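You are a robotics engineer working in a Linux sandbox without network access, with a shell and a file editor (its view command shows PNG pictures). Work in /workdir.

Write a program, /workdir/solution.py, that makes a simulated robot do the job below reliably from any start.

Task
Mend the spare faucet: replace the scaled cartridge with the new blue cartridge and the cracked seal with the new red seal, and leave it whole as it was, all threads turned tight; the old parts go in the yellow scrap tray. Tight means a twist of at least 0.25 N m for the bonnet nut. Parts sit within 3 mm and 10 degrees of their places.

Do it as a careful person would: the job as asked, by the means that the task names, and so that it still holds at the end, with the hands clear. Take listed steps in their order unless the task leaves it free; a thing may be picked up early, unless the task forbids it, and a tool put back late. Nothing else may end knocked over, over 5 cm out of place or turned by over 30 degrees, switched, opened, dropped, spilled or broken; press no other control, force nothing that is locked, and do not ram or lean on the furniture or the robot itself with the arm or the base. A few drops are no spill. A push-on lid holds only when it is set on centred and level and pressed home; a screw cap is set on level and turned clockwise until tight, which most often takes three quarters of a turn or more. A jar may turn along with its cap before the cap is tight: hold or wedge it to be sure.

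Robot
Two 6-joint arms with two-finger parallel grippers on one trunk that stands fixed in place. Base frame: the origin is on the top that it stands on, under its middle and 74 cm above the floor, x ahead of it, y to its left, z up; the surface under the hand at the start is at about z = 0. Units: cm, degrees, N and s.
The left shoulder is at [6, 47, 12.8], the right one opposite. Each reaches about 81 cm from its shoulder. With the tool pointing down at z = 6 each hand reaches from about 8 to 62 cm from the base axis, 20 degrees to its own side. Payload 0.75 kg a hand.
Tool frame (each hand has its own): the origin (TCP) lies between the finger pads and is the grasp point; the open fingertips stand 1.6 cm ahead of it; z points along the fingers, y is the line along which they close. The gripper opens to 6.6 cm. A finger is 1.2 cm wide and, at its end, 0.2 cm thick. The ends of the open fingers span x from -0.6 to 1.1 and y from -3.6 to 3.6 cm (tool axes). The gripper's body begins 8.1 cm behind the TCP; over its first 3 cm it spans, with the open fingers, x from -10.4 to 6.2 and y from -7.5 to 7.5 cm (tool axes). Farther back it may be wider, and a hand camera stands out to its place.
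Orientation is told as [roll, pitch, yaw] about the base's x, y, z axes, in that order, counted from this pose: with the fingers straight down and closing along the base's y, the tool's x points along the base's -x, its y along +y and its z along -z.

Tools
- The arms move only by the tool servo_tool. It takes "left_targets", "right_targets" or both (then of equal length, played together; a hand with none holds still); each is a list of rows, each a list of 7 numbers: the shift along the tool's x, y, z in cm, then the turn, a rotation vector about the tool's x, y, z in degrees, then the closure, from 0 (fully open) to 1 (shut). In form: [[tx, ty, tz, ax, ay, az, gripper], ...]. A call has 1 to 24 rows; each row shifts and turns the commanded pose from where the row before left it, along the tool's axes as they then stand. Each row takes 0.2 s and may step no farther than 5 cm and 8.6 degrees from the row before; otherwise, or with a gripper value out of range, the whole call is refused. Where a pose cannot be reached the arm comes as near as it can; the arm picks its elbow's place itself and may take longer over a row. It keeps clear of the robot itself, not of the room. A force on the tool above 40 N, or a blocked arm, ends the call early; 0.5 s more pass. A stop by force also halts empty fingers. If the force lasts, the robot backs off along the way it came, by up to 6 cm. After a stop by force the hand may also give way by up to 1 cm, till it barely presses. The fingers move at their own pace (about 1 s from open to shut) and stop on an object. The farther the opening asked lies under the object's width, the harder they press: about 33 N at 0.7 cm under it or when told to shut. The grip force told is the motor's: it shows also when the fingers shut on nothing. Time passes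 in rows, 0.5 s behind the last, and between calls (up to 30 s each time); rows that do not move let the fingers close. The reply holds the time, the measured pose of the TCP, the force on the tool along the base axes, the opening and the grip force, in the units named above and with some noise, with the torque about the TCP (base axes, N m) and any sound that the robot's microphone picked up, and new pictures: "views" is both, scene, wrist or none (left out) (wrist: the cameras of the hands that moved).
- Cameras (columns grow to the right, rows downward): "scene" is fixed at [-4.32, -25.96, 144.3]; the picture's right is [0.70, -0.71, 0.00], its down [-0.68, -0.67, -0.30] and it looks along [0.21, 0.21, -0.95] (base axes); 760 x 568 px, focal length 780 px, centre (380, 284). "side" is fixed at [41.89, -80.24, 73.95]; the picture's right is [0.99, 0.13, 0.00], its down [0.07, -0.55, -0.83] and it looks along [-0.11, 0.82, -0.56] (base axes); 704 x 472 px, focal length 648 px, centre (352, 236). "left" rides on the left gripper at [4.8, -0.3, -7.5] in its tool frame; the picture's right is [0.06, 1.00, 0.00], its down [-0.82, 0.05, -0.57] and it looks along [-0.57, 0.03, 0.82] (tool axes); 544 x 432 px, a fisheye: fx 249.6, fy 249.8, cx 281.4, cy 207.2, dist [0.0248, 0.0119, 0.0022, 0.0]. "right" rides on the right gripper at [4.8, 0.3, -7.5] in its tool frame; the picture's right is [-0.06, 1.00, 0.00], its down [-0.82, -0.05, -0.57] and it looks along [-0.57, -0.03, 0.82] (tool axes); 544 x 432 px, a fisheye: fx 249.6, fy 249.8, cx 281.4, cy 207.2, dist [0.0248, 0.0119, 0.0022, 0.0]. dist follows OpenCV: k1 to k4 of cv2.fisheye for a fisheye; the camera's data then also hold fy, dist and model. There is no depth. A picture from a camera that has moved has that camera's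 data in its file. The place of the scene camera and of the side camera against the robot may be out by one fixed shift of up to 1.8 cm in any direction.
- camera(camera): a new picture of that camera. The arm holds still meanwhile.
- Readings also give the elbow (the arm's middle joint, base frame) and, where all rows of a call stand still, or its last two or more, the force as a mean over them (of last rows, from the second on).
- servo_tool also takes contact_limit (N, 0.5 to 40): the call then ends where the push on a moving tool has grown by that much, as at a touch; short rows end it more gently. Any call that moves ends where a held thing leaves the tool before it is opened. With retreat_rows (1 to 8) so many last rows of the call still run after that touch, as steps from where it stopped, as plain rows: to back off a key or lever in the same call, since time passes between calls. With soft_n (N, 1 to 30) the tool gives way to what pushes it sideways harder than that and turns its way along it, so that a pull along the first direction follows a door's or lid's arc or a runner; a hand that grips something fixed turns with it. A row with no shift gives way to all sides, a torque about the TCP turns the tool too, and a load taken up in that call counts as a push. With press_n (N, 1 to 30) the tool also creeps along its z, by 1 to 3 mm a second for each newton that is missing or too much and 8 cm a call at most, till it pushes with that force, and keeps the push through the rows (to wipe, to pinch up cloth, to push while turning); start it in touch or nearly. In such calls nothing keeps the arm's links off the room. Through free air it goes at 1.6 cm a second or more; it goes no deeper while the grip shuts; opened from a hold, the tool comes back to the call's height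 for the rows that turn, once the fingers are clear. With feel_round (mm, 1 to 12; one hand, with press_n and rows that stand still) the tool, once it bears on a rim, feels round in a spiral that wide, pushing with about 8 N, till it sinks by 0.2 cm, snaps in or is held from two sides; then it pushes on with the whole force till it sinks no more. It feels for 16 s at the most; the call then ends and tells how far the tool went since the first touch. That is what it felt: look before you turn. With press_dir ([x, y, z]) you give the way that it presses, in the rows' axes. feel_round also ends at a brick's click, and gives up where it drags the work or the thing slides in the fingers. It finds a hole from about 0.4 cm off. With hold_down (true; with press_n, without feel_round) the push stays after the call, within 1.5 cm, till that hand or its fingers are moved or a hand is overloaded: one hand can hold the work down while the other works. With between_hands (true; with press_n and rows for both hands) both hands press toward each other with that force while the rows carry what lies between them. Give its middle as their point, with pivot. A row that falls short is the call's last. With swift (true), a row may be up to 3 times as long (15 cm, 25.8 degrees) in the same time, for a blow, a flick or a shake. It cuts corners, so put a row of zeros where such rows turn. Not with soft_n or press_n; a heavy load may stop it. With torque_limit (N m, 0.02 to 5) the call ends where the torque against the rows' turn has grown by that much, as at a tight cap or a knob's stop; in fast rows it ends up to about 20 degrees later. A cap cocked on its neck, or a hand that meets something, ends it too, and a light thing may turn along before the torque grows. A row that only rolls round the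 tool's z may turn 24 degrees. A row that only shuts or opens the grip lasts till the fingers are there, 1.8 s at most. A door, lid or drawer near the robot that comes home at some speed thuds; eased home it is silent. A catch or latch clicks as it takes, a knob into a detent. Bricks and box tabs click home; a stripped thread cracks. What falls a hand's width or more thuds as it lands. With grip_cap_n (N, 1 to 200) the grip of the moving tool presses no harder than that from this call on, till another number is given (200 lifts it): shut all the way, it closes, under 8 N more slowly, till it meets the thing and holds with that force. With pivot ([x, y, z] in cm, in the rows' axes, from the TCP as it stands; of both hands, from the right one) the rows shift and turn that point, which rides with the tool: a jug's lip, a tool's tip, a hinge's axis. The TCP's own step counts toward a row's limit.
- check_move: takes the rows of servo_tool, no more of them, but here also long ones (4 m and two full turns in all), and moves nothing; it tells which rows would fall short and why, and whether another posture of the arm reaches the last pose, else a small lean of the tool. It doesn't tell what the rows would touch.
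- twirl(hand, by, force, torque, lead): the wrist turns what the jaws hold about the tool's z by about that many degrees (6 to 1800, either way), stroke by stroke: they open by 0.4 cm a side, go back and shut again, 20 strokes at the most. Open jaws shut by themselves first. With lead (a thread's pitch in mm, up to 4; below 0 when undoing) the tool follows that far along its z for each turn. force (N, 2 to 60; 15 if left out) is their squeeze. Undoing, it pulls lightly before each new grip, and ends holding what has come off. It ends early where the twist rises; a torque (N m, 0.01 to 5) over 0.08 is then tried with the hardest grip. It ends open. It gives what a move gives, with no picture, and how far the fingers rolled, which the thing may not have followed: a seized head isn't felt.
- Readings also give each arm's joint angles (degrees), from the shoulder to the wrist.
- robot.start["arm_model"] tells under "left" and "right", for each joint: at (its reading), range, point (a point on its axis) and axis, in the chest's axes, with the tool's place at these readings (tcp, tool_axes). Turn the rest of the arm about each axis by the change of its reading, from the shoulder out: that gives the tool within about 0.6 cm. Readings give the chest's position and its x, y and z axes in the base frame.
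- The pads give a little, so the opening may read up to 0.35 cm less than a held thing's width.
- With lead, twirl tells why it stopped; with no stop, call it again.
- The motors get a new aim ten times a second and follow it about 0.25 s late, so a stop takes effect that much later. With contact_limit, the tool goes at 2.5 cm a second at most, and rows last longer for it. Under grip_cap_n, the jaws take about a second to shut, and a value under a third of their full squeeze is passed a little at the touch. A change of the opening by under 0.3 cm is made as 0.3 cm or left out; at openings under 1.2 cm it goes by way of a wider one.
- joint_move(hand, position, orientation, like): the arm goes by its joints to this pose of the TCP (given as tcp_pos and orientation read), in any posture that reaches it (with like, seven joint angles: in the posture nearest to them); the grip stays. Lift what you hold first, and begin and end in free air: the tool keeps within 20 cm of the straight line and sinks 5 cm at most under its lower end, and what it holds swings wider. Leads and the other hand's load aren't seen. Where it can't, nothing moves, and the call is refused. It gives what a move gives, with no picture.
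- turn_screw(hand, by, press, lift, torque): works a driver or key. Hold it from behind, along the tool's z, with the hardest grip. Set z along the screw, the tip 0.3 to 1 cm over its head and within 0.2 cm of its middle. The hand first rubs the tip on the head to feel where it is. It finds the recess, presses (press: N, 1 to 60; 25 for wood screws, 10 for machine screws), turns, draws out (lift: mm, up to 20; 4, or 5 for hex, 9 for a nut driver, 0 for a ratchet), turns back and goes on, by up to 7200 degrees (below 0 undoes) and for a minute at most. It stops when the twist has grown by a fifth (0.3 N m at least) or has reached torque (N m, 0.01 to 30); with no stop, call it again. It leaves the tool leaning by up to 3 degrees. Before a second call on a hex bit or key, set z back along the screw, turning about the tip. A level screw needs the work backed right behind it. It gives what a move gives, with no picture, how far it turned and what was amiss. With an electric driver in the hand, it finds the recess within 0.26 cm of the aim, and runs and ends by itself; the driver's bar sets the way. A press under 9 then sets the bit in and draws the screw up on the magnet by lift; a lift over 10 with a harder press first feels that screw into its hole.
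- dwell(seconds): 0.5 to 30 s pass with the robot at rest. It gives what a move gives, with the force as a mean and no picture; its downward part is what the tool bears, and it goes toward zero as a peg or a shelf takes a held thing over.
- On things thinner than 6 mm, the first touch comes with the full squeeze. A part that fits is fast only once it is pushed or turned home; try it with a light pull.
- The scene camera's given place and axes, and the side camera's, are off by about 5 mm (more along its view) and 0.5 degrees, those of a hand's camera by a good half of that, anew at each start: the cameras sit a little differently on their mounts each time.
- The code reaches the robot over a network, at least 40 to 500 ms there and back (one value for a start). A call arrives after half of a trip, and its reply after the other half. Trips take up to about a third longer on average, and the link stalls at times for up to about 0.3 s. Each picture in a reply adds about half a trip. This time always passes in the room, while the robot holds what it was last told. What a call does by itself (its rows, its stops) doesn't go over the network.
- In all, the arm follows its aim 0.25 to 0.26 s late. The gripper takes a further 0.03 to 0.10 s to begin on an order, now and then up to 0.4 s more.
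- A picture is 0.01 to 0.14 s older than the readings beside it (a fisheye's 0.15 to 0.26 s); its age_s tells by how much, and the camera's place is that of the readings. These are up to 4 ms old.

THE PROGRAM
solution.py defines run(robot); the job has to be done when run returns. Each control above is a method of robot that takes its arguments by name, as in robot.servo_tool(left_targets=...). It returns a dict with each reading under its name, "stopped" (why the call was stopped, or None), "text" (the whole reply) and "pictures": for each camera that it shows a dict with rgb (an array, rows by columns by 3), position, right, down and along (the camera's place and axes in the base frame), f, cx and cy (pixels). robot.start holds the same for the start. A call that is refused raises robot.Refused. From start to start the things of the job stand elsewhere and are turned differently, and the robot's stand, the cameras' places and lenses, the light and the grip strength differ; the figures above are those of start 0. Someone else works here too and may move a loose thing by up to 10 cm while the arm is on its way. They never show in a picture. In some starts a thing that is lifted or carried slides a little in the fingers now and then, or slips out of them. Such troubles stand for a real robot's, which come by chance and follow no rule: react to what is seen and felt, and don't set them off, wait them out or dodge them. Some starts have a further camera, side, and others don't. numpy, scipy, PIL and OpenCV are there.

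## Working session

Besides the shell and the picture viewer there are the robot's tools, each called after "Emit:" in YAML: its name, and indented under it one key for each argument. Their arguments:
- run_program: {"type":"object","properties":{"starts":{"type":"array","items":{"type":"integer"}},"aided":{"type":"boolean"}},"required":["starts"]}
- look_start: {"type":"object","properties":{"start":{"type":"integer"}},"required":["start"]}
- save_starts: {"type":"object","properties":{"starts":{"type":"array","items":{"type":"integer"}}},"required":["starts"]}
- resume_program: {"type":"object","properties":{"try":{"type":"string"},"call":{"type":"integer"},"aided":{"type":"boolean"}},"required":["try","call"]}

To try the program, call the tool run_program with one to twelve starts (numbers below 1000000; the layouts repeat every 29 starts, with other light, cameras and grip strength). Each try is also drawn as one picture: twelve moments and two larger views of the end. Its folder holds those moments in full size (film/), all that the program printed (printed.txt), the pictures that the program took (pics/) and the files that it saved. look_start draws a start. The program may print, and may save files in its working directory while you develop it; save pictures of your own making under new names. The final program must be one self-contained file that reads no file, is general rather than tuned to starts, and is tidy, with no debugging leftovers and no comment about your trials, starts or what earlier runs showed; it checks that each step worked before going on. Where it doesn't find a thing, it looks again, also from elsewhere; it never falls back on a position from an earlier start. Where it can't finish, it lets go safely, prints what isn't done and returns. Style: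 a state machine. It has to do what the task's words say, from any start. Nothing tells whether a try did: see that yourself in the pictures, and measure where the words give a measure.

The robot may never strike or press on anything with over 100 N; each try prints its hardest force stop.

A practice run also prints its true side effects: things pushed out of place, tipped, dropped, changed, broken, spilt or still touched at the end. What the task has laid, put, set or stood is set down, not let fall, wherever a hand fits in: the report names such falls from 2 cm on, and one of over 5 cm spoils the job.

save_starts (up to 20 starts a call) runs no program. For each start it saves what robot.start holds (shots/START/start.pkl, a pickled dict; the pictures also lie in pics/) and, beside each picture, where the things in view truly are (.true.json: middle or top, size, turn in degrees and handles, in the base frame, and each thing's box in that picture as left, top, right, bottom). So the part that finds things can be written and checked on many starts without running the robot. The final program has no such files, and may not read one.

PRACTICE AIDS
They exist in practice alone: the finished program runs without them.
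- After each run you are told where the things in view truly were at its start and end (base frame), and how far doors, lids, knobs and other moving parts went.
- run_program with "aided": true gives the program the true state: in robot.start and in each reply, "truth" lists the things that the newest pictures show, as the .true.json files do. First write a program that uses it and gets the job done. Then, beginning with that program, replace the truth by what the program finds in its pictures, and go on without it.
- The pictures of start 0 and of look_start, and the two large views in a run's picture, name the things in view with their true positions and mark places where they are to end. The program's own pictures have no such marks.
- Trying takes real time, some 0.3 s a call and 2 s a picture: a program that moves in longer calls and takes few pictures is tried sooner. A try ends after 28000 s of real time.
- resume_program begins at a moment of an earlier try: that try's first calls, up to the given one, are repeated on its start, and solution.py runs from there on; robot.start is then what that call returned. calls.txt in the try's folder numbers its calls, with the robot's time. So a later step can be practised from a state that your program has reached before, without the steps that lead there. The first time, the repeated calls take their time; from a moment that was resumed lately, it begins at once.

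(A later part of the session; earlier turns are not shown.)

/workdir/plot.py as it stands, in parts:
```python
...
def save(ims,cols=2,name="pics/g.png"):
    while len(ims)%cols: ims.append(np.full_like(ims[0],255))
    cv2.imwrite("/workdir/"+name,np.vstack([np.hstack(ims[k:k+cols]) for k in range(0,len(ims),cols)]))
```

```bash
cd /workdir && ls runs/026_start397 && cat runs/026_start397/printed.txt | tail -20 && tail -40 runs/026_start397/dbg.txt
```

```text
calls.txt
dbg.txt
film
film.png
log.pkl
pics
printed.txt
solution.py
the left hand does not find the cracked seal
scrap_seal
  marks left [140  17   6] change [-0.07  0.12 -0.01] [ 0.26 -0.01  0.3 ] of 170 surprise 0.8
  SEARCH cracked seal 18 1 0.32 [ 3.65 44.09  1.06] -198/39 1 T [ 2.2 22.8  0.5] 132/62
  check [ 2.03 44.27 11.26] every row is in reach
  chose 0 of 45 room 9.9 twist 0
  AFRESH [2 0 0] 24 [3 0 0] 24
  marks left [2 0 0] change [-0.06  0.09 -0.06] [ 0.15  0.08 -0.13] of 24 surprise 0.3
  SEARCH cracked seal 4 1 0.27 [ 3.62 43.84  1.28] -194/56 1 T [ 2.2 22.8  0.5] 132/62
  check [ 2.19 43.07 11.26] every row is in reach
  chose 1 of 45 room 9.9 twist 42
  marks left [29  0  0] change [0.04 0.01 0.02] [ 0.06 -0.05 -0.  ] of 38 surprise 0.0
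  SEARCH cracked seal 4 2 0.32 [ 3.09 40.69  1.64] -184/69 1 T [ 2.2 22.8  0.5] 132/62
  check [ 2.76 42.29 11.26] every row is in reach
  chose 0 of 45 room 9.9 twist 75
  marks left [104  61  43] change [0.11 0.06 0.1 ] [ 0.37 -0.61  0.06] of 253 surprise 0.7
  SEARCH cracked seal 4 3 0.30 [ 3.37 40.64  0.71] -178/77 True T [ 2.2 22.8  0.5] 132/62
  check [ 4.47 35.46 23.67] every row is in reach
  chose 0 of 45 room 9.9 twist 0
  marks left [77 10 48] change [-0.15  0.01  0.04] [-0.14  0.52 -0.27] of 139 surprise 1.3
  SEARCH cracked seal 18 1 0.19 [ 6.15 36.58  0.2 ] -0/0 0 T [ 2.2 22.8  0.5] 132/62
  check [-10.92   3.67  23.67] every row is in reach
  chose 1 of 45 room 8.2 twist 35
  marks left [126  43   0] change [ 0.18 -0.07 -0.16] [-0.05  0.14 -0.08] of 171 surprise 0.6
  SEARCH cracked seal 18 1 0.51 [-27.98  -1.14   1.21] -16/46 1 T [ 2.2 22.8  0.5] 132/62
  check [-19.57   2.71  13.03] every row is in reach
  chose 28 of 45 room 5.2 twist 87
  marks left [33  0  0] change [0.08 0.03 0.02] [ 0.01 -0.08  0.42] of 33 surprise 0.4
  SEARCH cracked seal 4 1 0.51 [-31.08  -2.89   0.8 ] -17/28 1 T [ 2.2 22.8  0.5] 132/62
  check [-19.11   0.6   16.86] every row is in reach
  chose 40 of 45 room 8.0 twist 95
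  marks left [0 0 0] change [0. 0. 0.] [0. 0. 0.] of 0 surprise 0.0
  SEARCH cracked seal 4 2 0.33 [-31.38   0.54   0.25] -3/0 0 T [ 2.2 22.8  0.5] 132/62
  check [ 4.61  7.58 21.94] every row is in reach
  chose 5 of 45 room 5.7 twist 0
  marks left [130  57   7] change [-0.11  0.   -0.05] [ 0.02  0.33 -0.36] of 202 surprise 0.5
  SEARCH cracked seal 18 1 0.19 [-7.64 -0.32  3.87] -3/0 0 T [ 2.2 22.8  0.5] 132/62
  check [-1.48 -7.38 21.94] every row is in reach
  chose 5 of 45 room 7.0 twist 0
  marks left [132  41   0] change [-0.06 -0.02 -0.  ] [-0.05  0.    0.05] of 182 surprise 0.1
  SEARCH cracked seal 18 1 0.05 [ -5.48 -10.23   2.41] 62/77 1 T [ 2.2 22.8  0.5] 132/62
TROUBLE scrap_seal the left hand does not find the cracked seal
```

View /workdir/runs/024_start379/film.png

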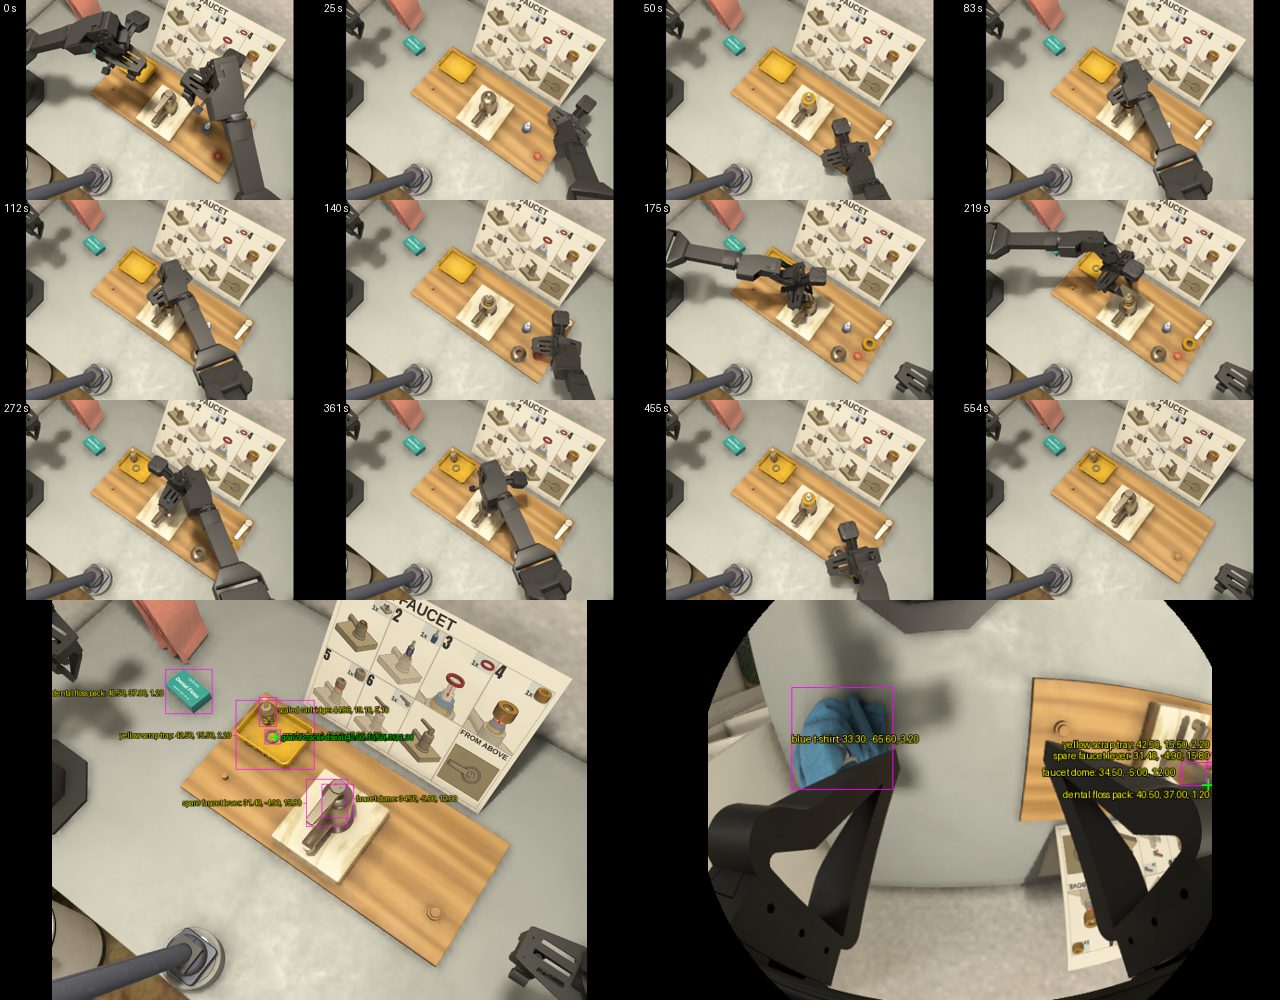

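```bash
cd /workdir && ls runs/024_start379 runs/024_start379/film && for r in runs/024_start*; do echo "== $r"; cat $r/printed.txt 2>/dev/null; done; tail -25 runs/024_start379/calls.txt | cut -c1-220
```

```text
runs/024_start379:
calls.txt
film
film.png
pics
printed.txt
solution.py

runs/024_start379/film:
00_0s.png
01_25s.png
02_50s.png
03_83s.png
04_112s.png
05_140s.png
06_175s.png
07_219s.png
08_272s.png
09_361s.png
10_455s.png
11_554s.png
== runs/024_start379
scrap the cracked seal: the cracked seal slipped from the hand
The faucet is mended.
== runs/024_start380
The faucet is mended.
== runs/024_start382
scrap the cracked seal: the cracked seal slipped from the hand
The faucet is mended.
== runs/024_start384
The faucet is mended.
== runs/024_start387
The faucet is mended.
== runs/024_start388
put the nut on: the bonnet nut slipped from the hand
The faucet is mended.
== runs/024_start389
put the dome on: the dome is not where it was
put the lever on: the lever slipped from the hand
put the lever on: the lever does not go onto the faucet
The faucet is mended.
== runs/024_start390
The faucet is mended.
== runs/024_start392
The faucet is mended.
== runs/024_start394
scrap the cracked seal: the cracked seal slipped from the hand
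put the nut on: the bonnet nut is not where it was
The faucet is mended.
== runs/024_start396
The faucet is mended.
== runs/024_start397
scrap the cracked seal: the cracked seal slipped from the hand
scrap the cracked seal: the left hand cannot get at the cracked seal
scrap the cracked seal: the right hand does not find the cracked seal
scrap the cracked seal: the left hand does not find the cracked seal
scrap the cracked seal: the right hand does not find the cracked seal
scrap the cracked seal: the left hand does not find the cracked seal
scrap the cracked seal: the right hand cannot get at the cracked seal
scrap the cracked seal: the left hand does not find the cracked seal
scrap the cracked seal: the right hand cannot get at the cracked seal
scrap the cracked seal: the left hand does not find the cracked seal
Not done: scrap the cracked seal; scrap the scaled cartridge; fit the new cartridge; fit the new seal; put the nut on; tighten the nut; put the dome on; put the lever on; check the work
323 518.1 s servo_tool
324 518.2 s camera
325 520.1 s servo_tool
326 521.2 s servo_tool
327 522.5 s servo_tool
328 523.3 s servo_tool
329 523.5 s camera
330 525.6 s servo_tool
331 527.1 s servo_tool
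332 529.9 s servo_tool
333 532.0 s servo_tool
334 533.3 s servo_tool
335 534.2 s servo_tool
336 535.2 s servo_tool
337 536.0 s servo_tool
338 537.7 s servo_tool
339 539.8 s servo_tool
340 541.8 s servo_tool
341 543.4 s servo_tool
342 546.6 s servo_tool
343 546.8 s check_move
344 549.6 s servo_tool
345 549.9 s check_move
346 551.1 s servo_tool
347 553.8 s servo_tool
```

```bash
cd /workdir && cat > v9.py <<'EOF'
import glob, sys
from PIL import Image, ImageDraw
runs = sorted(glob.glob('runs/%s_start*' % sys.argv[1]))
tiles = []
for r in runs:
    f = sorted(glob.glob(r + '/film/*.png'))
    if not f:
        continue
    im = Image.open(f[-1]).convert('RGB')
    w, h = im.size
    im = im.crop((int(w*.12), int(h*.1), int(w*.92), int(h*.98))).resize((480, 396))
    ImageDraw.Draw(im).text((5, 5), r.split('/')[-1] + ' ' + f[-1].split('/')[-1], fill=(255, 0, 0))
    tiles.append(im)
cols = 4
rows = (len(tiles) + cols - 1) // cols
m = Image.new('RGB', (480*cols, 396*rows))
for i, t in enumerate(tiles):
    m.paste(t, (480*(i % cols), 396*(i // cols)))
m.save('pics/m.png')
print(m.size, len(tiles))
EOF
python3 v9.py 024
```

```text
(1920, 1188) 11
```

View /workdir/pics/m.png

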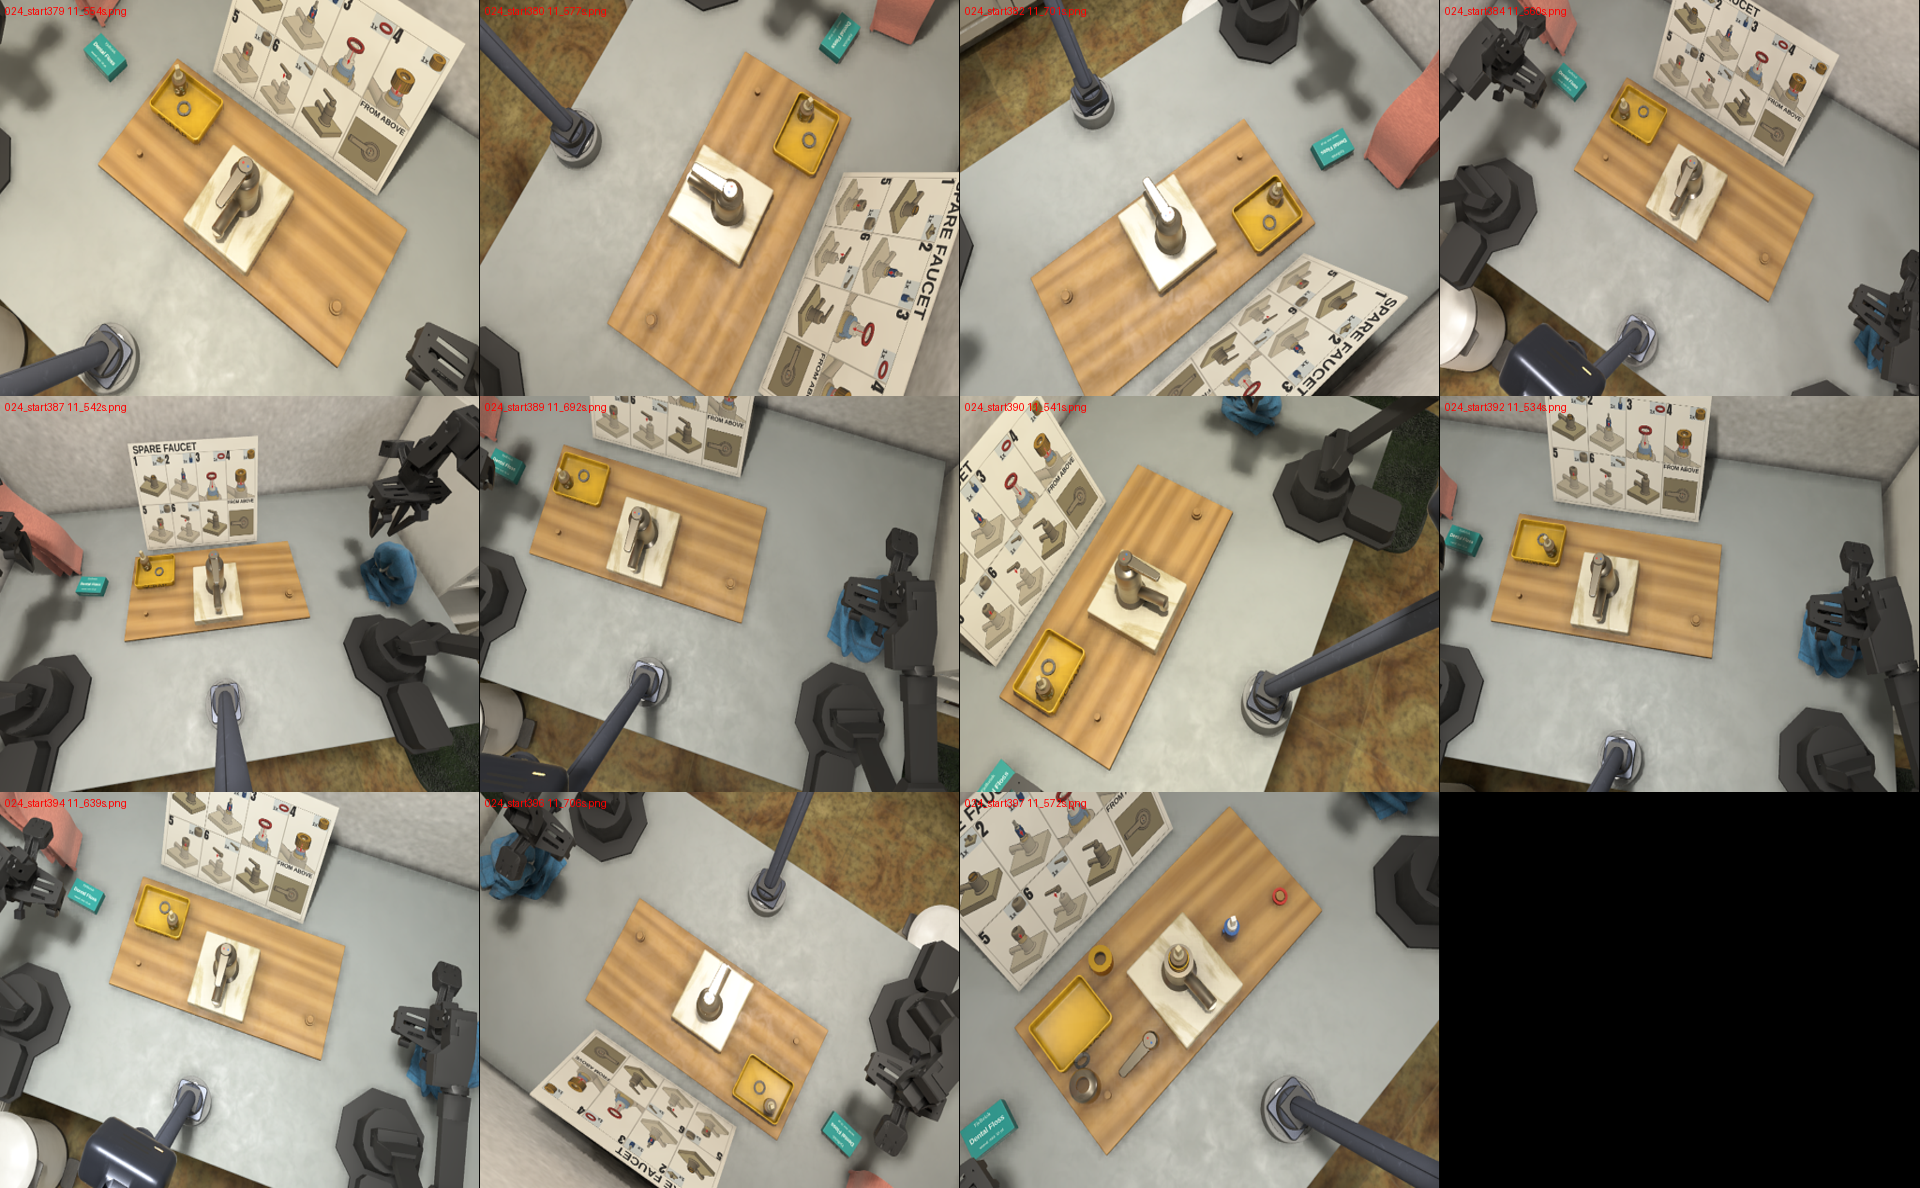

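```bash
cd /workdir && cat src/g_job.py
```

```text
# ---------------------------------------------------------------- the job as a state machine

OPPOSITE = {"left": "right", "right": "left"}


class Job:
    """Each state is a method that returns the next one's name, or raises Trouble and is entered again."""
    STEPS = {"survey": "find the faucet", "lever_off": "take the lever off", "dome_off": "take the dome off",
             "undo_nut": "undo the bonnet nut", "nut_off": "take the nut off", "scrap_seal": "scrap the cracked seal",
             "scrap_cartridge": "scrap the scaled cartridge", "fit_cartridge": "fit the new cartridge",
             "fit_seal": "fit the new seal", "nut_on": "put the nut on", "tighten_nut": "tighten the nut",
             "dome_on": "put the dome on", "lever_on": "put the lever on", "check": "check the work"}

    def __init__(self, robot):
        self.robot, self.bench, self.hands, self.visits = robot, Bench(), {}, Counter()

    def use(self, side=None):
        """The hand on that side, or else the one nearer to the faucet; the other one withdraws."""
        left, right = (level_length(self.bench.faucet.p - self.hands[s].shoulder()) for s in ("left", "right"))
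        side = side or ("right" if right < left - 4 else "left")
        self.hands[OPPOSITE[side]].rest()
        return self.hands[side]

    def locate(self, hand, part):
        """Finds a part that is lost. What the hand does not find or get at, the other one sets down midway between them."""
        other, bench = self.hands[OPPOSITE[hand.side]], self.bench
        if part.beyond == hand.side or other.held is part:
            self.use(other.side)
            if part.where is None:
                other.find(part)
            if part.where == "loose":
                other.take(part, other.choose_grasp(part, part.any_grasps()))
                other.lift()
            if part.where == "hand":
                other.put([p for p in bench.side_spots(1) + bench.side_spots(-1) if abs(other.frame.place(p)[1]) < 12])
            self.use(hand.side)
        if part.where is None:
            hand.find(part)

    def survey(self):
        bench, pictures = self.bench, self.robot.start["pictures"]
        if self.visits["survey"] > 1:
            pictures = {name: self.robot.camera(camera=name)["pictures"][name] for name in pictures}
        fixed = [View(pictures[name]) for name in ("scene", "side") if name in pictures]
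        frame, quality = find_board(fixed[0])
        if quality < 0.5 and len(fixed) > 1:
            frame, quality = find_board(fixed[1])
        dbg("board", frame.p, frame.yaw, quality)  # DEV
        self.hands = self.hands or {side: Hand(self.robot, side, frame, bench) for side in ("left", "right")}
        if quality < 0.4:
            for hand in self.hands.values():
                hand.frame = upright(30)
                hand.rest()
            raise Trouble("the board with the faucet is not to be found")
        views = [view.posed(frame.inverse() @ view.pose) for view in fixed]
        for side, hand in self.hands.items():
            hand.frame = frame
            views.append(hand.look(pictures[side]))
        bench.search_tray(views[-2]) or bench.search_tray(views[0])
        for part in (bench.cartridge, bench.seal):
            part.pose = next((upright(*p) for p in bench.tinted_spots(views, part)), None)
        hand = self.use()
        if hand.side == "left":
            hand.find_tray()
        else:
            hand.find(bench.cartridge)
        return "lever_off"

    # ---- taking it apart

    def park(self, hand, part):
        """Takes a part off the faucet, or up from where it has fallen, and stands it on the board."""
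        self.locate(hand, part)
        if part.where == "faucet":
            hand.take_off(part)
        if part.fallen() or part.perched():
            self.fetch(hand, part)
        if part.where == "hand":
            hand.put(self.bench.side_spots(hand.sign))
        self.locate(hand, part)

    def lever_off(self):
        self.park(self.use(), self.bench.lever)
        return "dome_off"

    def dome_off(self):
        self.park(self.use(), self.bench.dome)
        return "undo_nut"

    def undo_nut(self):
        hand = self.use()
        hand.enter_nut()
        try:
            for _ in range(6 if self.visits["nut_off"] == 0 else 2):
                hand.regrip_nut(-165)
                hand.roll(165)
        finally:
            hand.leave_nut()
        return "nut_off"

    def nut_off(self):
        hand, nut = self.use(), self.bench.nut
        if nut.where == "faucet":
            hand.take(nut, hand.working_grasps(nut)[0])
            tool, before = hand.pose(), hand.carried().p[2]
            hand.raise_by(1.1, step=0.25)
            if hand.carried().p[2] < before + 0.4:
                hand.sink(tool)
                hand.release("faucet")
                return "undo_nut"
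            hand.pull_off()
        self.park(hand, nut)
        return "scrap_seal"

    def scrap(self, hand, part):
        """Sees to it that a part which is off the faucet ends in the tray. One that fell there is set down anew."""
        self.locate(hand, part)
        if part.where == "loose" and (part.fell or not self.bench.scrapped(part)):
            grasp, part.fell = hand.choose_grasp(part, part.any_grasps()), False
            if grasp or not self.bench.scrapped(part):
                hand.take(part, grasp)
                hand.lift()
        if part.where == "hand":
            hand.find_tray()
            hand.put(self.bench.tray_spots())
        if part.where is None:
            hand.find(part)
        if not self.bench.scrapped(part):
            raise Trouble("the %s is not seen in the tray" % part.name)

    def scrap_seal(self):
        hand, part = self.use("left"), self.bench.old_seal
        self.locate(hand, part)
        if part.where == "faucet":
            hand.peel(part, self.bench.old_cartridge)
        self.scrap(hand, part)
        return "scrap_cartridge"

    def scrap_cartridge(self):
        hand, part = self.use("left"), self.bench.old_cartridge
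        self.locate(hand, part)
        if part.where == "faucet":
            hand.take_off(part)
        self.scrap(hand, part)
        return "fit_cartridge"

    # ---- building it up

    def fetch(self, hand, part):
        """Lifts a loose part by a working grasp. Till one can be made, it is set down anew: turned up by a quarter
        if it has fallen over, or else where the hand gets at it. So is one that has twice failed to go on."""
        grasps = hand.working_grasps(part)
        if hand.held is part and not part.detour:
            part.misfits += 1
            part.detour, part.wanted = part.misfits % 2 == 0, grasps[::len(grasps) // 6 + 1]
        for _ in range(6):
            if hand.held is part and part.detour:
                hand.put(self.bench.side_spots(hand.sign))
                if not part.wanted:
                    part.where = None
            self.locate(hand, part)
            if part.where != "loose":
                return
            fallen = part.fallen()
            if part.solid is CARTRIDGE and not fallen:
                hand.find_lug(part)
            wanted = part.righting_grasps() if fallen else grasps
            grasp = hand.choose_grasp(part, wanted)
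            if grasp is None:
                hand.take(part, hand.choose_grasp(part, part.any_grasps(), wanted))
                part.detour, part.wanted = True, wanted[::len(wanted) // 6 + 1]
            else:
                hand.take(part, grasp)
                if fallen:
                    part.detour, part.up = True, unit(part.up * (part.up @ grasp.R[:, 2]) - grasp.R[:, 2])
            hand.lift(9.0 if fallen and part.solid is LEVER else 3.0)
        raise Trouble("the %s cannot be got into the hand as it is needed" % part.name)

    def refit(self, hand, part):
        """Brings a part onto the faucet and lets it go there."""
        self.fetch(hand, part)
        if part.where == "faucet" and part.pose.p[2] > part.sunk:
            hand.take_off(part)
        if part.where == "hand":
            hand.fit()

    def fit_cartridge(self):
        hand, part = self.use("right"), self.bench.cartridge
        self.refit(hand, part)
        if 0.25 < hand.proud(part) < 1.0:
            hand.tamp(part, 0, 15)
            hand.proud(part)
        if part.pose.p[2] > part.seat + 0.25:
            raise Trouble("the new cartridge is not home")
        part.pose = upright(z=part.seat)
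        return "fit_seal"

    def fit_seal(self):
        hand, bench, part = self.use("right"), self.bench, self.bench.seal
        self.fetch(hand, part)
        if part.where == "hand":
            hand.slip_over()
        part.pose = upright(z=part.seat)
        if not bench.sight_seal(hand.over_faucet(), part):
            part.where, part.pose = None, bench.pose_of(part)
            raise Trouble("the new seal is not seen round the cartridge")
        return "nut_on"

    def nut_on(self):
        self.refit(self.use(), self.bench.nut)
        return "tighten_nut"

    def tighten_nut(self):
        hand, nut = self.use(), self.bench.nut
        hand.enter_nut()
        try:
            for stroke in range(16):
                foot = hand.regrip_nut(105)
                if stroke % 4 == 3 and foot > nut.seat + 0.55:
                    hand.press(8)
                if hand.roll(-105, rows=24, torque_limit=0.3):
                    continue
                note("stop", hand)  # DEV
                if foot > nut.seat + 0.35:
                    hand.roll(165)
                    continue
                hand.regrip_nut(0)
                if not hand.roll(-16, rows=11, torque_limit=0.33):
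                    note("tight", hand)  # DEV
                    nut.pose = upright(z=nut.seat)
                    return "dome_on"
                note("not tight", hand)  # DEV
        finally:
            hand.leave_nut()
        raise Trouble("the nut does not get tight")

    def snap_on(self, hand, part, opening):
        """Fits a part and presses it till it snaps."""
        if part.where != "faucet":
            hand.heard = ""
        self.refit(hand, part)
        for force in (28, 30, 30, None):
            proud = hand.proud(part)
            if proud < 0.25 and ("snap" in hand.heard or force is None):
                part.pose = upright(z=part.seat)
                return
            if force is None or part.seat + proud > part.sunk:
                raise Trouble("the %s does not snap home" % part.name)
            hand.tamp(part, opening, force)

    def dome_on(self):
        self.snap_on(self.use(), self.bench.dome, 2.9)
        return "lever_on"

    def lever_on(self):
        self.snap_on(self.use(), self.bench.lever, 1.3)
        return "check"

    def check(self):
        hand, bench = self.use("left"), self.bench
        for part in (bench.old_seal, bench.old_cartridge):
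            if part.where == "loose":
                view = hand.overlook(part.pose.p, 14)
                if not bench.sight_loose(view, part):
                    part.where = None
                if not bench.sight_loose(view, bench.tray):
                    hand.find_tray()
            self.scrap(hand, part)
        hand.rest()
        return "done"

    # ---- after trouble

    def recover(self):
        for hand in self.hands.values():
            if hand.held is None and hand.closure > 0.99:
                hand.grip(min(max(hand.width, hand.held_width) + 1.4, FULL_OPEN))
        if self.bench.lost:
            hand = next((hand for hand in self.hands.values() if hand.held), None) or self.use()
            self.bench.search_faucet(hand.overlook(self.bench.faucet.p, 28))

    def give_up(self, state):
        """Sets down what the hands hold, on a free spot or else right below, and withdraws them."""
        for hand in self.hands.values():
            for step in (lambda: hand.held and hand.put(self.bench.side_spots(hand.sign)),
                         lambda: hand.held and hand.sink(hand.pose().at_height(2), 2.5),
                         lambda: hand.held and hand.release("loose"), hand.rest):
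                try:
                    step()
                except (Trouble, self.robot.Refused) as trouble:
                    print("while letting go:", trouble)
        names = list(self.STEPS)
        print("Not done:", "; ".join(self.STEPS[name] for name in names[names.index(state):]))


def run(robot):
    job, state = Job(robot), "survey"
    while state != "done":
        job.visits[state] += 1
        if job.visits[state] > 10:
            return job.give_up(state)
        try:
            entered(job, state)  # DEV
            job.recover()
            state = getattr(job, state)()
        except (Trouble, robot.Refused) as trouble:
            print("%s: %s" % (job.STEPS[state], trouble))
            dbg("TROUBLE", state, trouble)  # DEV
    print("The faucet is mended.")
```

```bash
cd /workdir && cat src/f_hand.py
```

```text
# ---------------------------------------------------------------- handling the parts

def clearance(tool, opening, things):
    """How far the points stay from the hand, taken as boxes (x from, x to, half width, z from, z to),
    and how far its body stays from the board and, on its way in, from the leaflet that leans behind that."""
    half = opening / 2
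    x0, x1, wide, z0, z1 = vec([-0.3, 1.0, half + 0.55, 1.1, 1.6], [-0.4, 1.0, half + 0.9, 0.6, 1.1],
                               [-0.6, 1.1, half + 1.35, -0.1, 0.6], [-0.8, 1.2, half + 1.85, -0.9, -0.1],
                               [-1.5, 1.8, half + 3.0, -2.8, -0.9], [-2.5, 2.5, half + 4.2, -8.1, -2.8],
                               [2.5, 6.4, 2.2, -8.1, -7.0], [-10.4, 6.2, 7.5, -18.0, -8.1], [-6, 6, 6, -26, -18]).T
    x, y, z = tool.local(things[level_length(things - tool.back(10).p) < 17]).T[..., None]
    gaps = np.maximum([np.maximum(x0 - x, x - x1), np.abs(y) - wide, np.maximum(z0 - z, z - z1)], 0)
    body = np.vstack([tool.place(HAND_BODY), tool.back(7).place(HAND_BODY)])
    floor, wall = tool.place(HAND_CORNERS)[:, 2] - BOARD[4], BOARD[1] + 3 - body @ vec(1, 0, -0.35)
    return min(np.sqrt((gaps ** 2).sum(0).min(initial=99)), floor.min(), wall.min())


class Hand(Arm):
    """An arm that finds, takes, sets down and fits parts."""

    def lean(self):
        """How far the tool has to lean to reach over the faucet."""
        return float(np.clip(20 + 1.8 * (level_length(self.bench.faucet.p - self.shoulder()) - 55), 20, 36))

    def facing(self):
        return self.outward(self.bench.faucet.p) - self.bench.faucet.yaw

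    def working_grasps(self, part):
        """The grasps by which a part goes on or off the faucet. The first one leaves a round part turned as it was."""
        headings = {LEVER: [0], CARTRIDGE: [-90 * self.sign]}.get(part.solid, self.facing() + np.arange(0, 360, 15))
        return [part.grasp(heading, self.lean()) for heading in headings]

    def hover(self, tool):
        return next((tool.back(distance) for distance in (8.5, 6.5) if self.reaches(tool.back(distance))), tool.back(4.5))

    def choose(self, options, but=None, merits=0.0, spare=4):
        """Each option is a list of tool poses with their openings. Returns the index of the one with the most room and the least twist
        among those that the arm can reach, or None."""
        things = self.bench.obstacles(but)
        rooms = np.array([min(clearance(tool, opening, things) for tool, opening in option) for option in options])
        twists = np.array([max(abs(self.twist(tool)) for tool, _ in option) for option in options])
        refusals = 0
        for k in np.argsort(0.005 * twists - np.minimum(rooms, 1.5) - merits):
            tools = [tool for tool, _ in options[k]]
            if rooms[k] > 0.1 and refusals < 12 and all(self.reaches(tool.back(up), spare) for tool in tools for up in (0, 5)):
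                if self.may_pass(self.route(tools[0].back(5)) + tools[:1]):
                    dbg("  chose", k, "of", len(options), "room %.1f twist %.0f" % (rooms[k], twists[k]))  # DEV
                    return k
                refusals += 1
        return None

    # ---- looking

    def viewpoint(self, p, distance, turn=0, height=2.0):
        """A tool pose that looks down onto a place, or None."""
        tools = [Pose(vec(p[0], p[1], height), attitude(self.outward(p) + turn + swing, lean)).back(distance + more)
                 for more in (0, 5, 10) for lean in (10, 25, 40) for swing in (0, -30, 30, -60, 60)]
        k = self.choose([[(tool, FULL_OPEN + 3)] for tool in tools], merits=-0.1 * np.arange(len(tools)))
        return None if k is None else tools[k]

    def overlook(self, p, distance, turn=0):
        tool = self.viewpoint(p, distance, turn)
        if tool is None:
            raise Trouble("the %s hand gets no view of %s" % (self.side, np.round(p[:2])))
        return self.travel(tool, look=True)

    def over_faucet(self):
        """A view of the faucet from close above."""
        tool = self.bench.axis() @ Pose(UP * 16, attitude(self.facing(), self.lean()))
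        view = self.travel(tool.back(4), look=True)
        self.renew(view)
        return view

    def renew(self, view):
        """Sights the held part and the faucet. If the part does not show, the shut jaws tell whether it is still there."""
        if self.held and not self.bench.sight_held(view, self):
            self.grip(0)
            raise Trouble("the %s is not seen in the hand" % self.held.name)
        if not self.bench.sight_faucet(view, self.held.bulk(self.pose()) if self.held else Solid()):
            raise Trouble("the faucet is not seen where it was")

    def find(self, part):
        """Looks for a part where it was last, then round about from two sides, then over this hand's side of the bench."""
        bench, last = self.bench, [part.pose.place(part.middle)] if part.pose else []
        note("find " + part.name, self)  # DEV
        self.closure, part.beyond = 0.0, None
        part.aloft |= any(level_length(p - bench.faucet.p) < 7 for p in last)
        if part.aloft:
            view = self.over_faucet()
            if part.solid is SEAL:
                foot, share = part.seat, bench.sight_seal(view, part)
            else:
                foot, share = bench.gauge(view, part, part.seat, bench.top(), slack=3.0)
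            if share > 0.33:
                part.where, part.pose = "faucet", upright(z=foot)
                return
            if self.confirm(part, bench.faucet.p, TopSearch, [view]):
                return
        if last and self.confirm(part, last[0]):
            return
        areas = [vec(x, y * self.sign, 0) for x, y in ((4, 16), (-10, 18), (-8, 36), (8, 34), (-12, 0), (10, 0), (2, -16))]
        for centre, turn in [(p, turn) for p in last for turn in (-40, 40)] + [(p, 0) for p in areas]:
            tool = self.viewpoint(centre, 22, turn)
            if tool is None:
                continue
            view = self.travel(tool, look=True)
            if part.new and any(self.confirm(part, lead) for lead in bench.tinted_spots([view], part)):
                return
            lead = Search(bench, part).add(view, (centre + view.pose.p) / 2, 18)
            if lead.share > 0.3 and self.confirm(part, lead.pose.place(part.middle)):
                return
        part.beyond = self.side
        raise Trouble("the %s hand does not find the %s" % (self.side, part.name))

    def confirm(self, part, p, kind=Search, views=()):
        """Looks for a part at a place from close by, and from further sides till there is no doubt. Tells whether it is there."""
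        search = kind(self.bench, part)
        tools = (self.viewpoint(p, 9 + part.height, turn, search.height) for turn in (0, 65, -65)[len(views):])
        for view in chain(views, (self.travel(tool, look=True) for tool in tools if tool)):
            found = search.add(view, p, 4)
            p, trust = found.pose.place(part.middle), found.share + 0.1 * part.new
            if trust > (0.6 + found.leaning, 0.5, 0.37)[len(search.views) - 1]:
                spin = part.pose.yaw - found.pose.yaw if part.pose and not part.symmetry else 0  # a round part shows no turn
                part.where, part.pose, part.aloft = "loose", found.pose @ upright(yaw=spin), part.aloft and trust < 0.5
                return True
            if trust < (0.25, 0.32, 1)[len(search.views) - 1]:
                break
        return False

    def find_tray(self):
        tray = self.bench.tray
        for centre, turn in [(tray.pose.p, turn) for turn in (0, 50) if tray.pose] + [(vec(x, 20, 0), 0) for x in (6, -6)]:
            if self.bench.search_tray(self.overlook(centre, 19, turn)):
                return
        raise Trouble("the tray is not to be found")

    def find_lug(self, part):
        """Looks at a standing cartridge from side after side till its lug stands out, and turns the part's pose to it."""
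        sightings, nearest = [], self.outward(part.pose.p) - part.pose.yaw
        for heading in sorted(range(0, 360, 90), key=lambda heading: abs(wrap(heading - nearest))):
            tools = [part.pose @ part.grasp(heading, lean).back(distance) for distance in (3.5, 6) for lean in (25, 15)]
            k = self.choose([[(tool, part.opening)] for tool in tools], part, -0.3 * np.arange(len(tools)))
            if k is not None:
                self.closure = 1 - part.opening / FULL_OPEN
                view = self.travel(tools[k], look=True)
                self.sight(view, part)
                sightings += [(self.bench.sight_lug(view, part.pose @ upright(yaw=yaw)), yaw) for yaw in (heading - 90, heading + 90)]
                if max(sightings)[0] > 0.22:
                    break
        part.pose = part.pose @ upright(yaw=max(sightings, default=(0, 0))[1])

    def sight(self, view, part, **options):
        """Renews the place of a part that the hand is making for."""
        if part.where == "faucet":
            self.renew(view)
        elif not self.bench.sight_loose(view, part, **options):
            part.where = None
            raise Trouble("the %s is not where it was" % part.name)

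    # ---- taking and setting down

    def off_ground(self, tool):
        """The pose, raised as far as it takes to keep the fingertips out of the ground."""
        tips = tool.place(FINGERTIPS * [1, 0, 1])
        return tool.plus(max(self.bench.ground(tips[0]) - tips[:, 2].min(), 0) * UP)

    def choose_grasp(self, part, grasps, later=()):
        """The best of the grasps for a loose part, or None. The first one is preferred, and so are those that
        come from the same side as one that is to be made later, and those that have not failed before.
        Where there was no room before, the tapered fingers may brush what lies beside the part."""
        tools = [self.off_ground(part.pose @ grasp) for grasp in grasps]
        merits = [grasp.merit + 0.5 * (grasp is grasps[0]) + 2 * max((grasp.R[:, 2] @ other.R[:, 2] for other in later), default=0)
                  - sum(tool.near(missed, 1.5, 20) for missed in self.misses) for grasp, tool in zip(grasps, tools)]
        k = self.choose([[(tool, grasp.opening - 0.3 * min(part.cramped, 5))] for grasp, tool in zip(grasps, tools)], part, merits)
        return None if k is None else Grasp(part.pose.inverse() @ tools[k], grasps[k].width, grasps[k].opening, square=grasps[k].square)

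    def approach(self, part, grasp):
        """Brings the open hand to a grasp, sighting the part twice on the way."""
        self.closure, self.grasp = 1 - grasp.opening / FULL_OPEN, grasp
        self.sight(self.travel(self.hover(self.bench.pose_of(part) @ grasp), look=True), part)
        self.sight(self.move((self.bench.pose_of(part) @ grasp).back(2.8), look=True), part, enough=0.22)
        self.move(self.bench.pose_of(part) @ grasp, step=1.0)
        self.settle(self.bench.pose_of(part) @ grasp, 0.12)

    def seize(self, part, grasp, least, most):
        """Shuts the hand, which then holds the part if the width is within these bounds."""
        pose, nominal = self.bench.pose_of(part), grasp.square.inverse()
        shift = self.pose().local(pose.p) - nominal.p
        width = self.grip(0, grip_cap_n=part.squeeze)
        note("seized " + part.name, self)  # DEV
        if least < width < most:
            part.where, part.pose = "hand", nominal.plus(shift * [1, 0, 1])
            part.up, part.detour, part.wanted = pose.R[2], False, []
            part.fell, part.aloft, part.cramped = True, False, 0
            self.held, self.held_width = part, width
        else:
            self.grip(grasp.opening)

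    def take(self, part, grasp):
        """Takes hold of a part. For a flat one the fingertips go right down onto the ground. A seal with nothing
        inside it squashes, so the grip on the new one is then eased till it is nearly round."""
        if grasp is None:
            part.where, part.beyond, part.cramped = None, self.side, part.cramped + 1
            raise Trouble("the %s hand cannot get at the %s" % (self.side, part.name))
        self.misses.append(self.bench.pose_of(part) @ grasp)
        try:
            self.approach(part, grasp)
            pad = (self.bench.pose_of(part) @ grasp).place(part.pad)
            if pad[2] < self.bench.ground(pad) + 0.7:
                self.sink(self.pose().plus(-0.3 * UP), unload=False)
            self.seize(part, grasp, 0.35 * grasp.width if part.solid is SEAL else max(grasp.width - 0.6, 0.25), grasp.width + 0.4)
        finally:
            if part.where == "loose":
                part.where = None
        if self.held is None:
            part.where, part.pose = None, self.bench.pose_of(part)
            self.move(self.pose().back(4))
            raise Trouble("the %s was missed" % part.name)
        self.misses.pop()
        if part.new and self.squashes() and grasp.width == part.width:
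            self.grip(part.width - 0.4)

    def peel(self, seal, cartridge):
        """Lifts a seal off the cartridge, which is just as wide. The leaning fingers feel their way down to the seal's top, so
        that their lowest corners pinch the seal alone. A short lift shows whether the cartridge stays; if it comes
        along it is put back, and the next grip is made higher."""
        bench, R, stood = self.bench, attitude(self.facing(), max(self.lean(), 30)), seal.pose

        def grasp(height):
            return Grasp(Pose(rot_z(self.facing()) @ vec(0.1, 0, height) - R @ TIP, R), seal.width, seal.opening)

        def reach(height, tolerance):
            tool = bench.axis() @ stood @ grasp(height)
            self.grip(3.7)
            for _ in range(4):
                self.settle(tool, 0.17, 0.14)
                self.swing(WRIST, tool.p[2] - self.pose().p[2])
                outward, _, upward = (self.pose().p - tool.p) @ rot_z(tool.yaw)
                if -0.4 < outward < 0.24 and abs(upward) < tolerance:
                    break
            note("reached %.2f: %s" % (height, self.pose().p - tool.p), self)  # DEV
            return height + upward

        self.approach(seal, grasp(0.7))
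        self.renew(self.look())
        felt = [0.72]
        for height in np.arange(0.6, -0.7, -0.12):
            felt.append(reach(height, 0.15))
            if self.grip(2.3, grip_cap_n=seal.squeeze) > 2.55:
                break
        top = np.mean(felt[-2:])
        self.seize(seal, grasp(reach(min(top / 2, top - 0.12) + self.pinch_shift - 0.05 * seal.fell, 0.06)), 2.55, 3.2)
        if self.held:
            tool = self.pose()
            self.swing(SHOULDER, 1.3)
            view = self.look()
            bench.sight_held(view, self)
            foot, share = bench.gauge(view, cartridge, cartridge.seat, cartridge.seat + 1.8, seal.bulk(self.pose()))
            if foot - cartridge.seat < 0.5 * (self.pose().p[2] - tool.p[2]) or share < 0.2:
                return self.pull_off()
            self.sink(tool.plus(-0.2 * UP), 0.7)
            self.release("faucet")
            self.pinch_shift, seal.fell = self.pinch_shift + 0.12, False
        else:
            self.pinch_shift -= 0.09
        seal.where, seal.pose = None, bench.axis() @ stood
        raise Trouble("the %s does not come off alone" % seal.name)

    def carried(self):
        return self.pose() @ self.held.pose

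    def raise_by(self, height, step=0.7):
        view = self.move(self.pose().plus(height * UP), step=step, look=True)
        self.bench.sight_held(view, self)
        return view

    def lift(self, height=3.0):
        """Lifts the loose part that was just taken. What lies under the spout is first drawn out sideways."""
        faucet = self.bench.faucet
        points, side = faucet.local(self.carried().place(self.held.points)), np.sign(faucet.local(self.pose().back(2).p)[1])
        if (inside(UNDER_SPOUT, points) & (points[:, 2] < UNDER_SPOUT[4])).any():
            way_out = UNDER_SPOUT[3] - (side * points[points[:, 0] > UNDER_SPOUT[0], 1]).min()
            self.move(self.pose().plus(side * way_out * faucet.R[:, 1] + 0.5 * UP), step=0.7)
        self.raise_by(height)

    def pull_off(self):
        """Draws the held part straight up off the faucet."""
        self.raise_by(self.bench.top() + 1.0 - self.carried().p[2])
        note("pulled off", self)  # DEV

    def take_off(self, part):
        self.take(part, self.working_grasps(part)[0])
        self.pull_off()

    def release(self, where):
        """Opens the hand; the part stays on the faucet or loose."""
        part, pose, self.held = self.held, self.carried(), None
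        part.where, part.pose = where, upright(z=self.bench.axis().local(pose.p)[2]) if where == "faucet" else pose
        self.grip(self.grasp.opening)

    def choose_place(self, spots, stance, grasps):
        """The best pose for the held part, in this stance on one of the spots, at which all these grasps can be made, or None.
        For want of room it may rest on the old seal."""
        part, bench = self.held, self.bench
        things = [cKDTree(bench.obstacles(but)[:, :2]) for but in (None, bench.old_seal)]
        others = np.array([bench.faucet.p] + [other.pose.p for other in bench.at("loose")])
        places, merits = [], []
        for p in spots:
            for swing in range(-150, 151, 30):
                place = upright(*p, self.outward(p) + swing - (stance @ grasps[-1]).yaw) @ stance
                points = place.place(part.points)
                room, needed_room = (tree.query(points[:, :2])[0].min() for tree in things)
                on_table = not inside(BOARD, points, -0.6).any()
                if needed_room > 0.6 and (bench.in_tray(points).all() if bench.in_tray(p) else on_table or inside(BOARD, points, 0.3).all()):
                    places.append(place)
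                    apart, far = level_length(others - p).min(), level_length(p - self.shoulder())
                    merits.append(0.5 * min(room, 2.0) + 0.04 * min(apart, 12) - 0.05 * max(far - 44, 0) - 2 * on_table - 4 * (room < 0.6))
        options = [[(self.off_ground(place @ grasp), grasp.opening) for grasp in grasps] for place in places]
        k = self.choose(options, merits=merits, spare=10)
        return None if k is None else places[k]

    def put(self, spots):
        """Sets the held part down on the best of the spots: as it should stand, or failing that as it is held."""
        part, bench = self.held, self.bench
        grasp = Grasp(part.pose.inverse(), self.held_width, self.grasp.opening)
        stances = [part.stance(part.up), part.stance(self.carried().R[2]), part.standing(grasp.R @ attitude(0, 15)[2])]
        plans = [(stances[0], [grasp, wanted]) for wanted in part.wanted] + [(stance, [grasp]) for stance in stances]
        place = next(filter(None, (self.choose_place(spots, *plan) for plan in plans)), None)
        if place is None:
            raise Trouble("there is no room to set the %s down" % part.name)
        view = self.travel(self.eased((place @ grasp).plus(7 * UP)), look=True)
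        bench.sight_held(view, self)
        if not part.pose.near(grasp.inverse(), 1.5, 12):
            raise Trouble("the %s has slid in the fingers" % part.name)
        if bench.in_tray(place.p):
            place = bench.tray.pose.inverse() @ place
            if not bench.sight_loose(view, bench.tray):
                raise Trouble("the tray is not where it was")
            place = bench.tray.pose @ place
        bench.snags.append(place.place(part.middle))
        tool = self.off_ground(place @ part.pose.inverse())
        self.move(tool.plus(0.9 * UP), step=2.0)
        self.settle(tool.plus(0.9 * UP), 0.25, 0.4, tries=2)
        part.fell, self.baulks = False, self.baulks + 1
        if self.sink(tool.plus(-0.4 * UP), 0.65) > 1.1 and self.baulks < 3:
            part.fell = True
            raise Trouble("the %s does not come down on its spot" % part.name)
        self.baulks = 0
        note("down " + part.name, self)  # DEV
        bench.snags.pop()
        self.release("loose")
        part.pose = place.plus((part.pose.p - place.p) * [1, 1, 0])
        if not bench.sight_loose(self.move(self.pose().back(5), step=2.0, look=True), part, 0.3):
            part.where = None

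    # ---- fitting

    def fitting(self, foot, outward=0.0):
        """The tool's pose that holds the part upright over the faucet's axis, with its foot at this height."""
        held = self.held.pose.inverse()
        if not -5 < np.degrees(np.arctan2(-held.R[2, 0], -held.R[2, 2])) < 48:
            raise Trouble("the %s has turned in the fingers" % self.held.name)
        place = rot_z(self.facing()) @ vec(outward, 0, foot)
        return self.bench.axis() @ upright(*place, 0 if self.held.symmetry else self.facing() - held.yaw) @ held

    def gone_in(self):
        """Tells by a new view whether the held part has gone into its place."""
        self.renew(self.look())
        foot = self.bench.axis().local(self.carried().p)
        dbg("  foot", foot)  # DEV
        return foot[2] < self.held.sunk and level_length(foot) < 0.5

    def centre(self, foot, outward, tolerance):
        for tries_left in range(3, -1, -1):
            goal = self.fitting(foot, outward)
            miss = (goal @ self.held.pose).p - self.carried().p
            dbg("  centre", foot, -miss)  # DEV
            slack = tolerance + 0.2 * (tries_left == 0)
            if level_length(miss) < slack and abs(miss[2]) < 0.15 + 1.5 * slack:
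                return
            if tries_left:
                self.settle(goal, 0.6 * tolerance, 0.1 + tolerance, tries=3)
                self.renew(self.look())
        raise Trouble("the %s does not come to rest over the faucet" % self.held.name)

    def come_over(self, outward=0.0):
        """Brings the held part in over the faucet, and down to just above where it has to enter."""
        entry, clear = self.held.entry, self.bench.top() + 1.2
        self.renew(self.travel(self.fitting(clear + 0.3, -4), look=True))
        self.settle(self.fitting(clear + 0.1, -4), 0.6, 0.4, tries=2)
        for foot in np.linspace(clear, entry + 1.1, 1 + int((clear - entry + 1.8) / 3.3)):
            self.renew(self.move(self.fitting(foot), step=1.2, look=True))
            self.centre(foot, 0.0, 0.2)
        self.centre(entry + 0.45, outward, 0.08)

    def fit(self):
        """Lowers the held part onto the faucet till it has gone in, and lets it go there."""
        part = self.held
        self.come_over()
        self.swing(SHOULDER, -1.25, touching=True, contact_limit=22)
        note("nodded " + part.name, self)  # DEV
        self.sink(self.fitting(part.sunk - 0.9))
        note("sunk " + part.name, self)  # DEV
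        for options in (dict(force=8), dict(force=12, feel_round=4), None):
            if self.gone_in():
                self.press(6)
                return self.release("faucet")
            if options:
                self.press(**options)
                note("pressed %s" % options, self)  # DEV
        raise Trouble("the %s does not go onto the faucet" % part.name)

    def slip_over(self):
        """Works the held seal over the cartridge's collar: its far side dips in first, and drawn inward it
        lets the near side follow. A squashed one is let go on the collar, to spring open over it."""
        seal, squashed = self.held, self.squashes()
        self.come_over(0.0 if squashed else 0.25)
        lift, inward = self.fitting(0).p[2], -rot_z(self.facing())[:, 0]
        self.lower(lift + seal.entry - 0.1)
        note("hooked %s" % self.bench.axis().local(self.carried().p), self)  # DEV
        if not squashed:
            draw = self.arc(WRIST, (self.fitting(0, -0.4).p - self.pose().p) @ inward, inward)
            drop = self.arc(SHOULDER, lift + seal.sunk - self.pose(self.q + draw[-1]).p[2])
            self.follow(self.q + np.vstack([draw, draw[-1], draw[-1] + drop]), touching=True)
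        note("lowered %s" % self.bench.axis().local(self.carried().p), self)  # DEV
        self.release("faucet")

    def tamp(self, part, opening, force):
        """Presses a part home from above with the fingertips. They give way outward under the load,
        the less so the more upright they are."""
        spot = rot_z(self.facing()) @ vec(-0.007 * force, 0, part.pose.p[2] + part.height)

        def touching(lean, height):
            R = attitude(self.facing(), lean)
            return self.bench.axis() @ Pose(spot + height * UP - R @ TIP, R)

        lean = next((lean for lean in range(0, 36, 4) if self.reaches(touching(lean, 1.5), 6)), 36)
        self.renew(self.move(self.pose().at_height(touching(lean, 1.5).p[2]), touching(lean, 1.2), step=1.5, look=True))
        self.grip(opening, grip_cap_n=200)
        self.settle(touching(lean, 0.6), 0.12, 0.35)
        self.swing(SHOULDER, touching(lean, -0.2).p[2] - self.pose().p[2], contact_limit=22)
        self.press(force)
        note("tamped %s %d" % (part.name, force), self)  # DEV
        self.move(self.eased(self.pose().plus((1.5 + force / 12) * UP)), step=0.7)
        note("unloaded", self)  # DEV
        self.closure = 0.0

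    def proud(self, part):
        """Backs off, and returns how far a part on the faucet stands above its seat."""
        view = self.over_faucet()
        foot, share = self.bench.gauge(view, part, part.seat, part.sunk + 0.6)
        if share < 0.27:
            foot, share = self.bench.gauge(view, part, part.seat, part.sunk + 0.6, slack=3.0)
        if share < 0.27:
            part.where, part.pose = None, self.bench.pose_of(part)
            raise Trouble("the %s is not seen on the faucet" % part.name)
        part.pose = upright(z=foot)
        return foot - part.seat

    # ---- turning the nut

    def above_nut(self):
        """Poses from which the hand comes down round the nut, straightening as it goes."""
        return [self.bench.axis() @ Pose(UP * z, attitude(self.facing(), lean)) for z, lean in ((18.5, 15), (15.0, 4), (12.6, 0))]

    def enter_nut(self):
        self.closure = 1 - self.bench.nut.opening / FULL_OPEN
        self.renew(self.travel(self.above_nut()[0], look=True))
        self.move(*self.above_nut()[1:], step=1.5)

    def leave_nut(self):
        self.grip(self.bench.nut.opening)
        self.roll(0)
        self.move(*self.above_nut()[1::-1], step=1.5)

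    def regrip_nut(self, angle):
        """Opens, rolls the wrist to the angle, centres it and grips anew; returns the height of the nut's foot."""
        nut = self.bench.nut
        if self.closure > 0.99:
            self.grip(nut.opening)
        if not self.roll(angle, look=True):
            raise Trouble("the hand does not roll freely round the nut")
        view = self.look(self.reply["pictures"][self.side])
        self.renew(view)
        foot, share = self.bench.gauge(view, nut, nut.pose.p[2], nut.pose.p[2])
        if share > 0.3:
            nut.pose = upright(z=foot)
        self.settle(Pose(self.above_nut()[2].p, attitude(self.pose().yaw)), 0.1, 0.3, tries=2)
        if abs(self.grip(0, grip_cap_n=200) + 0.1 - nut.width) > 0.5:
            raise Trouble("the nut is not between the fingers")
        note("regripped", self)  # DEV
        return nut.pose.p[2]
```

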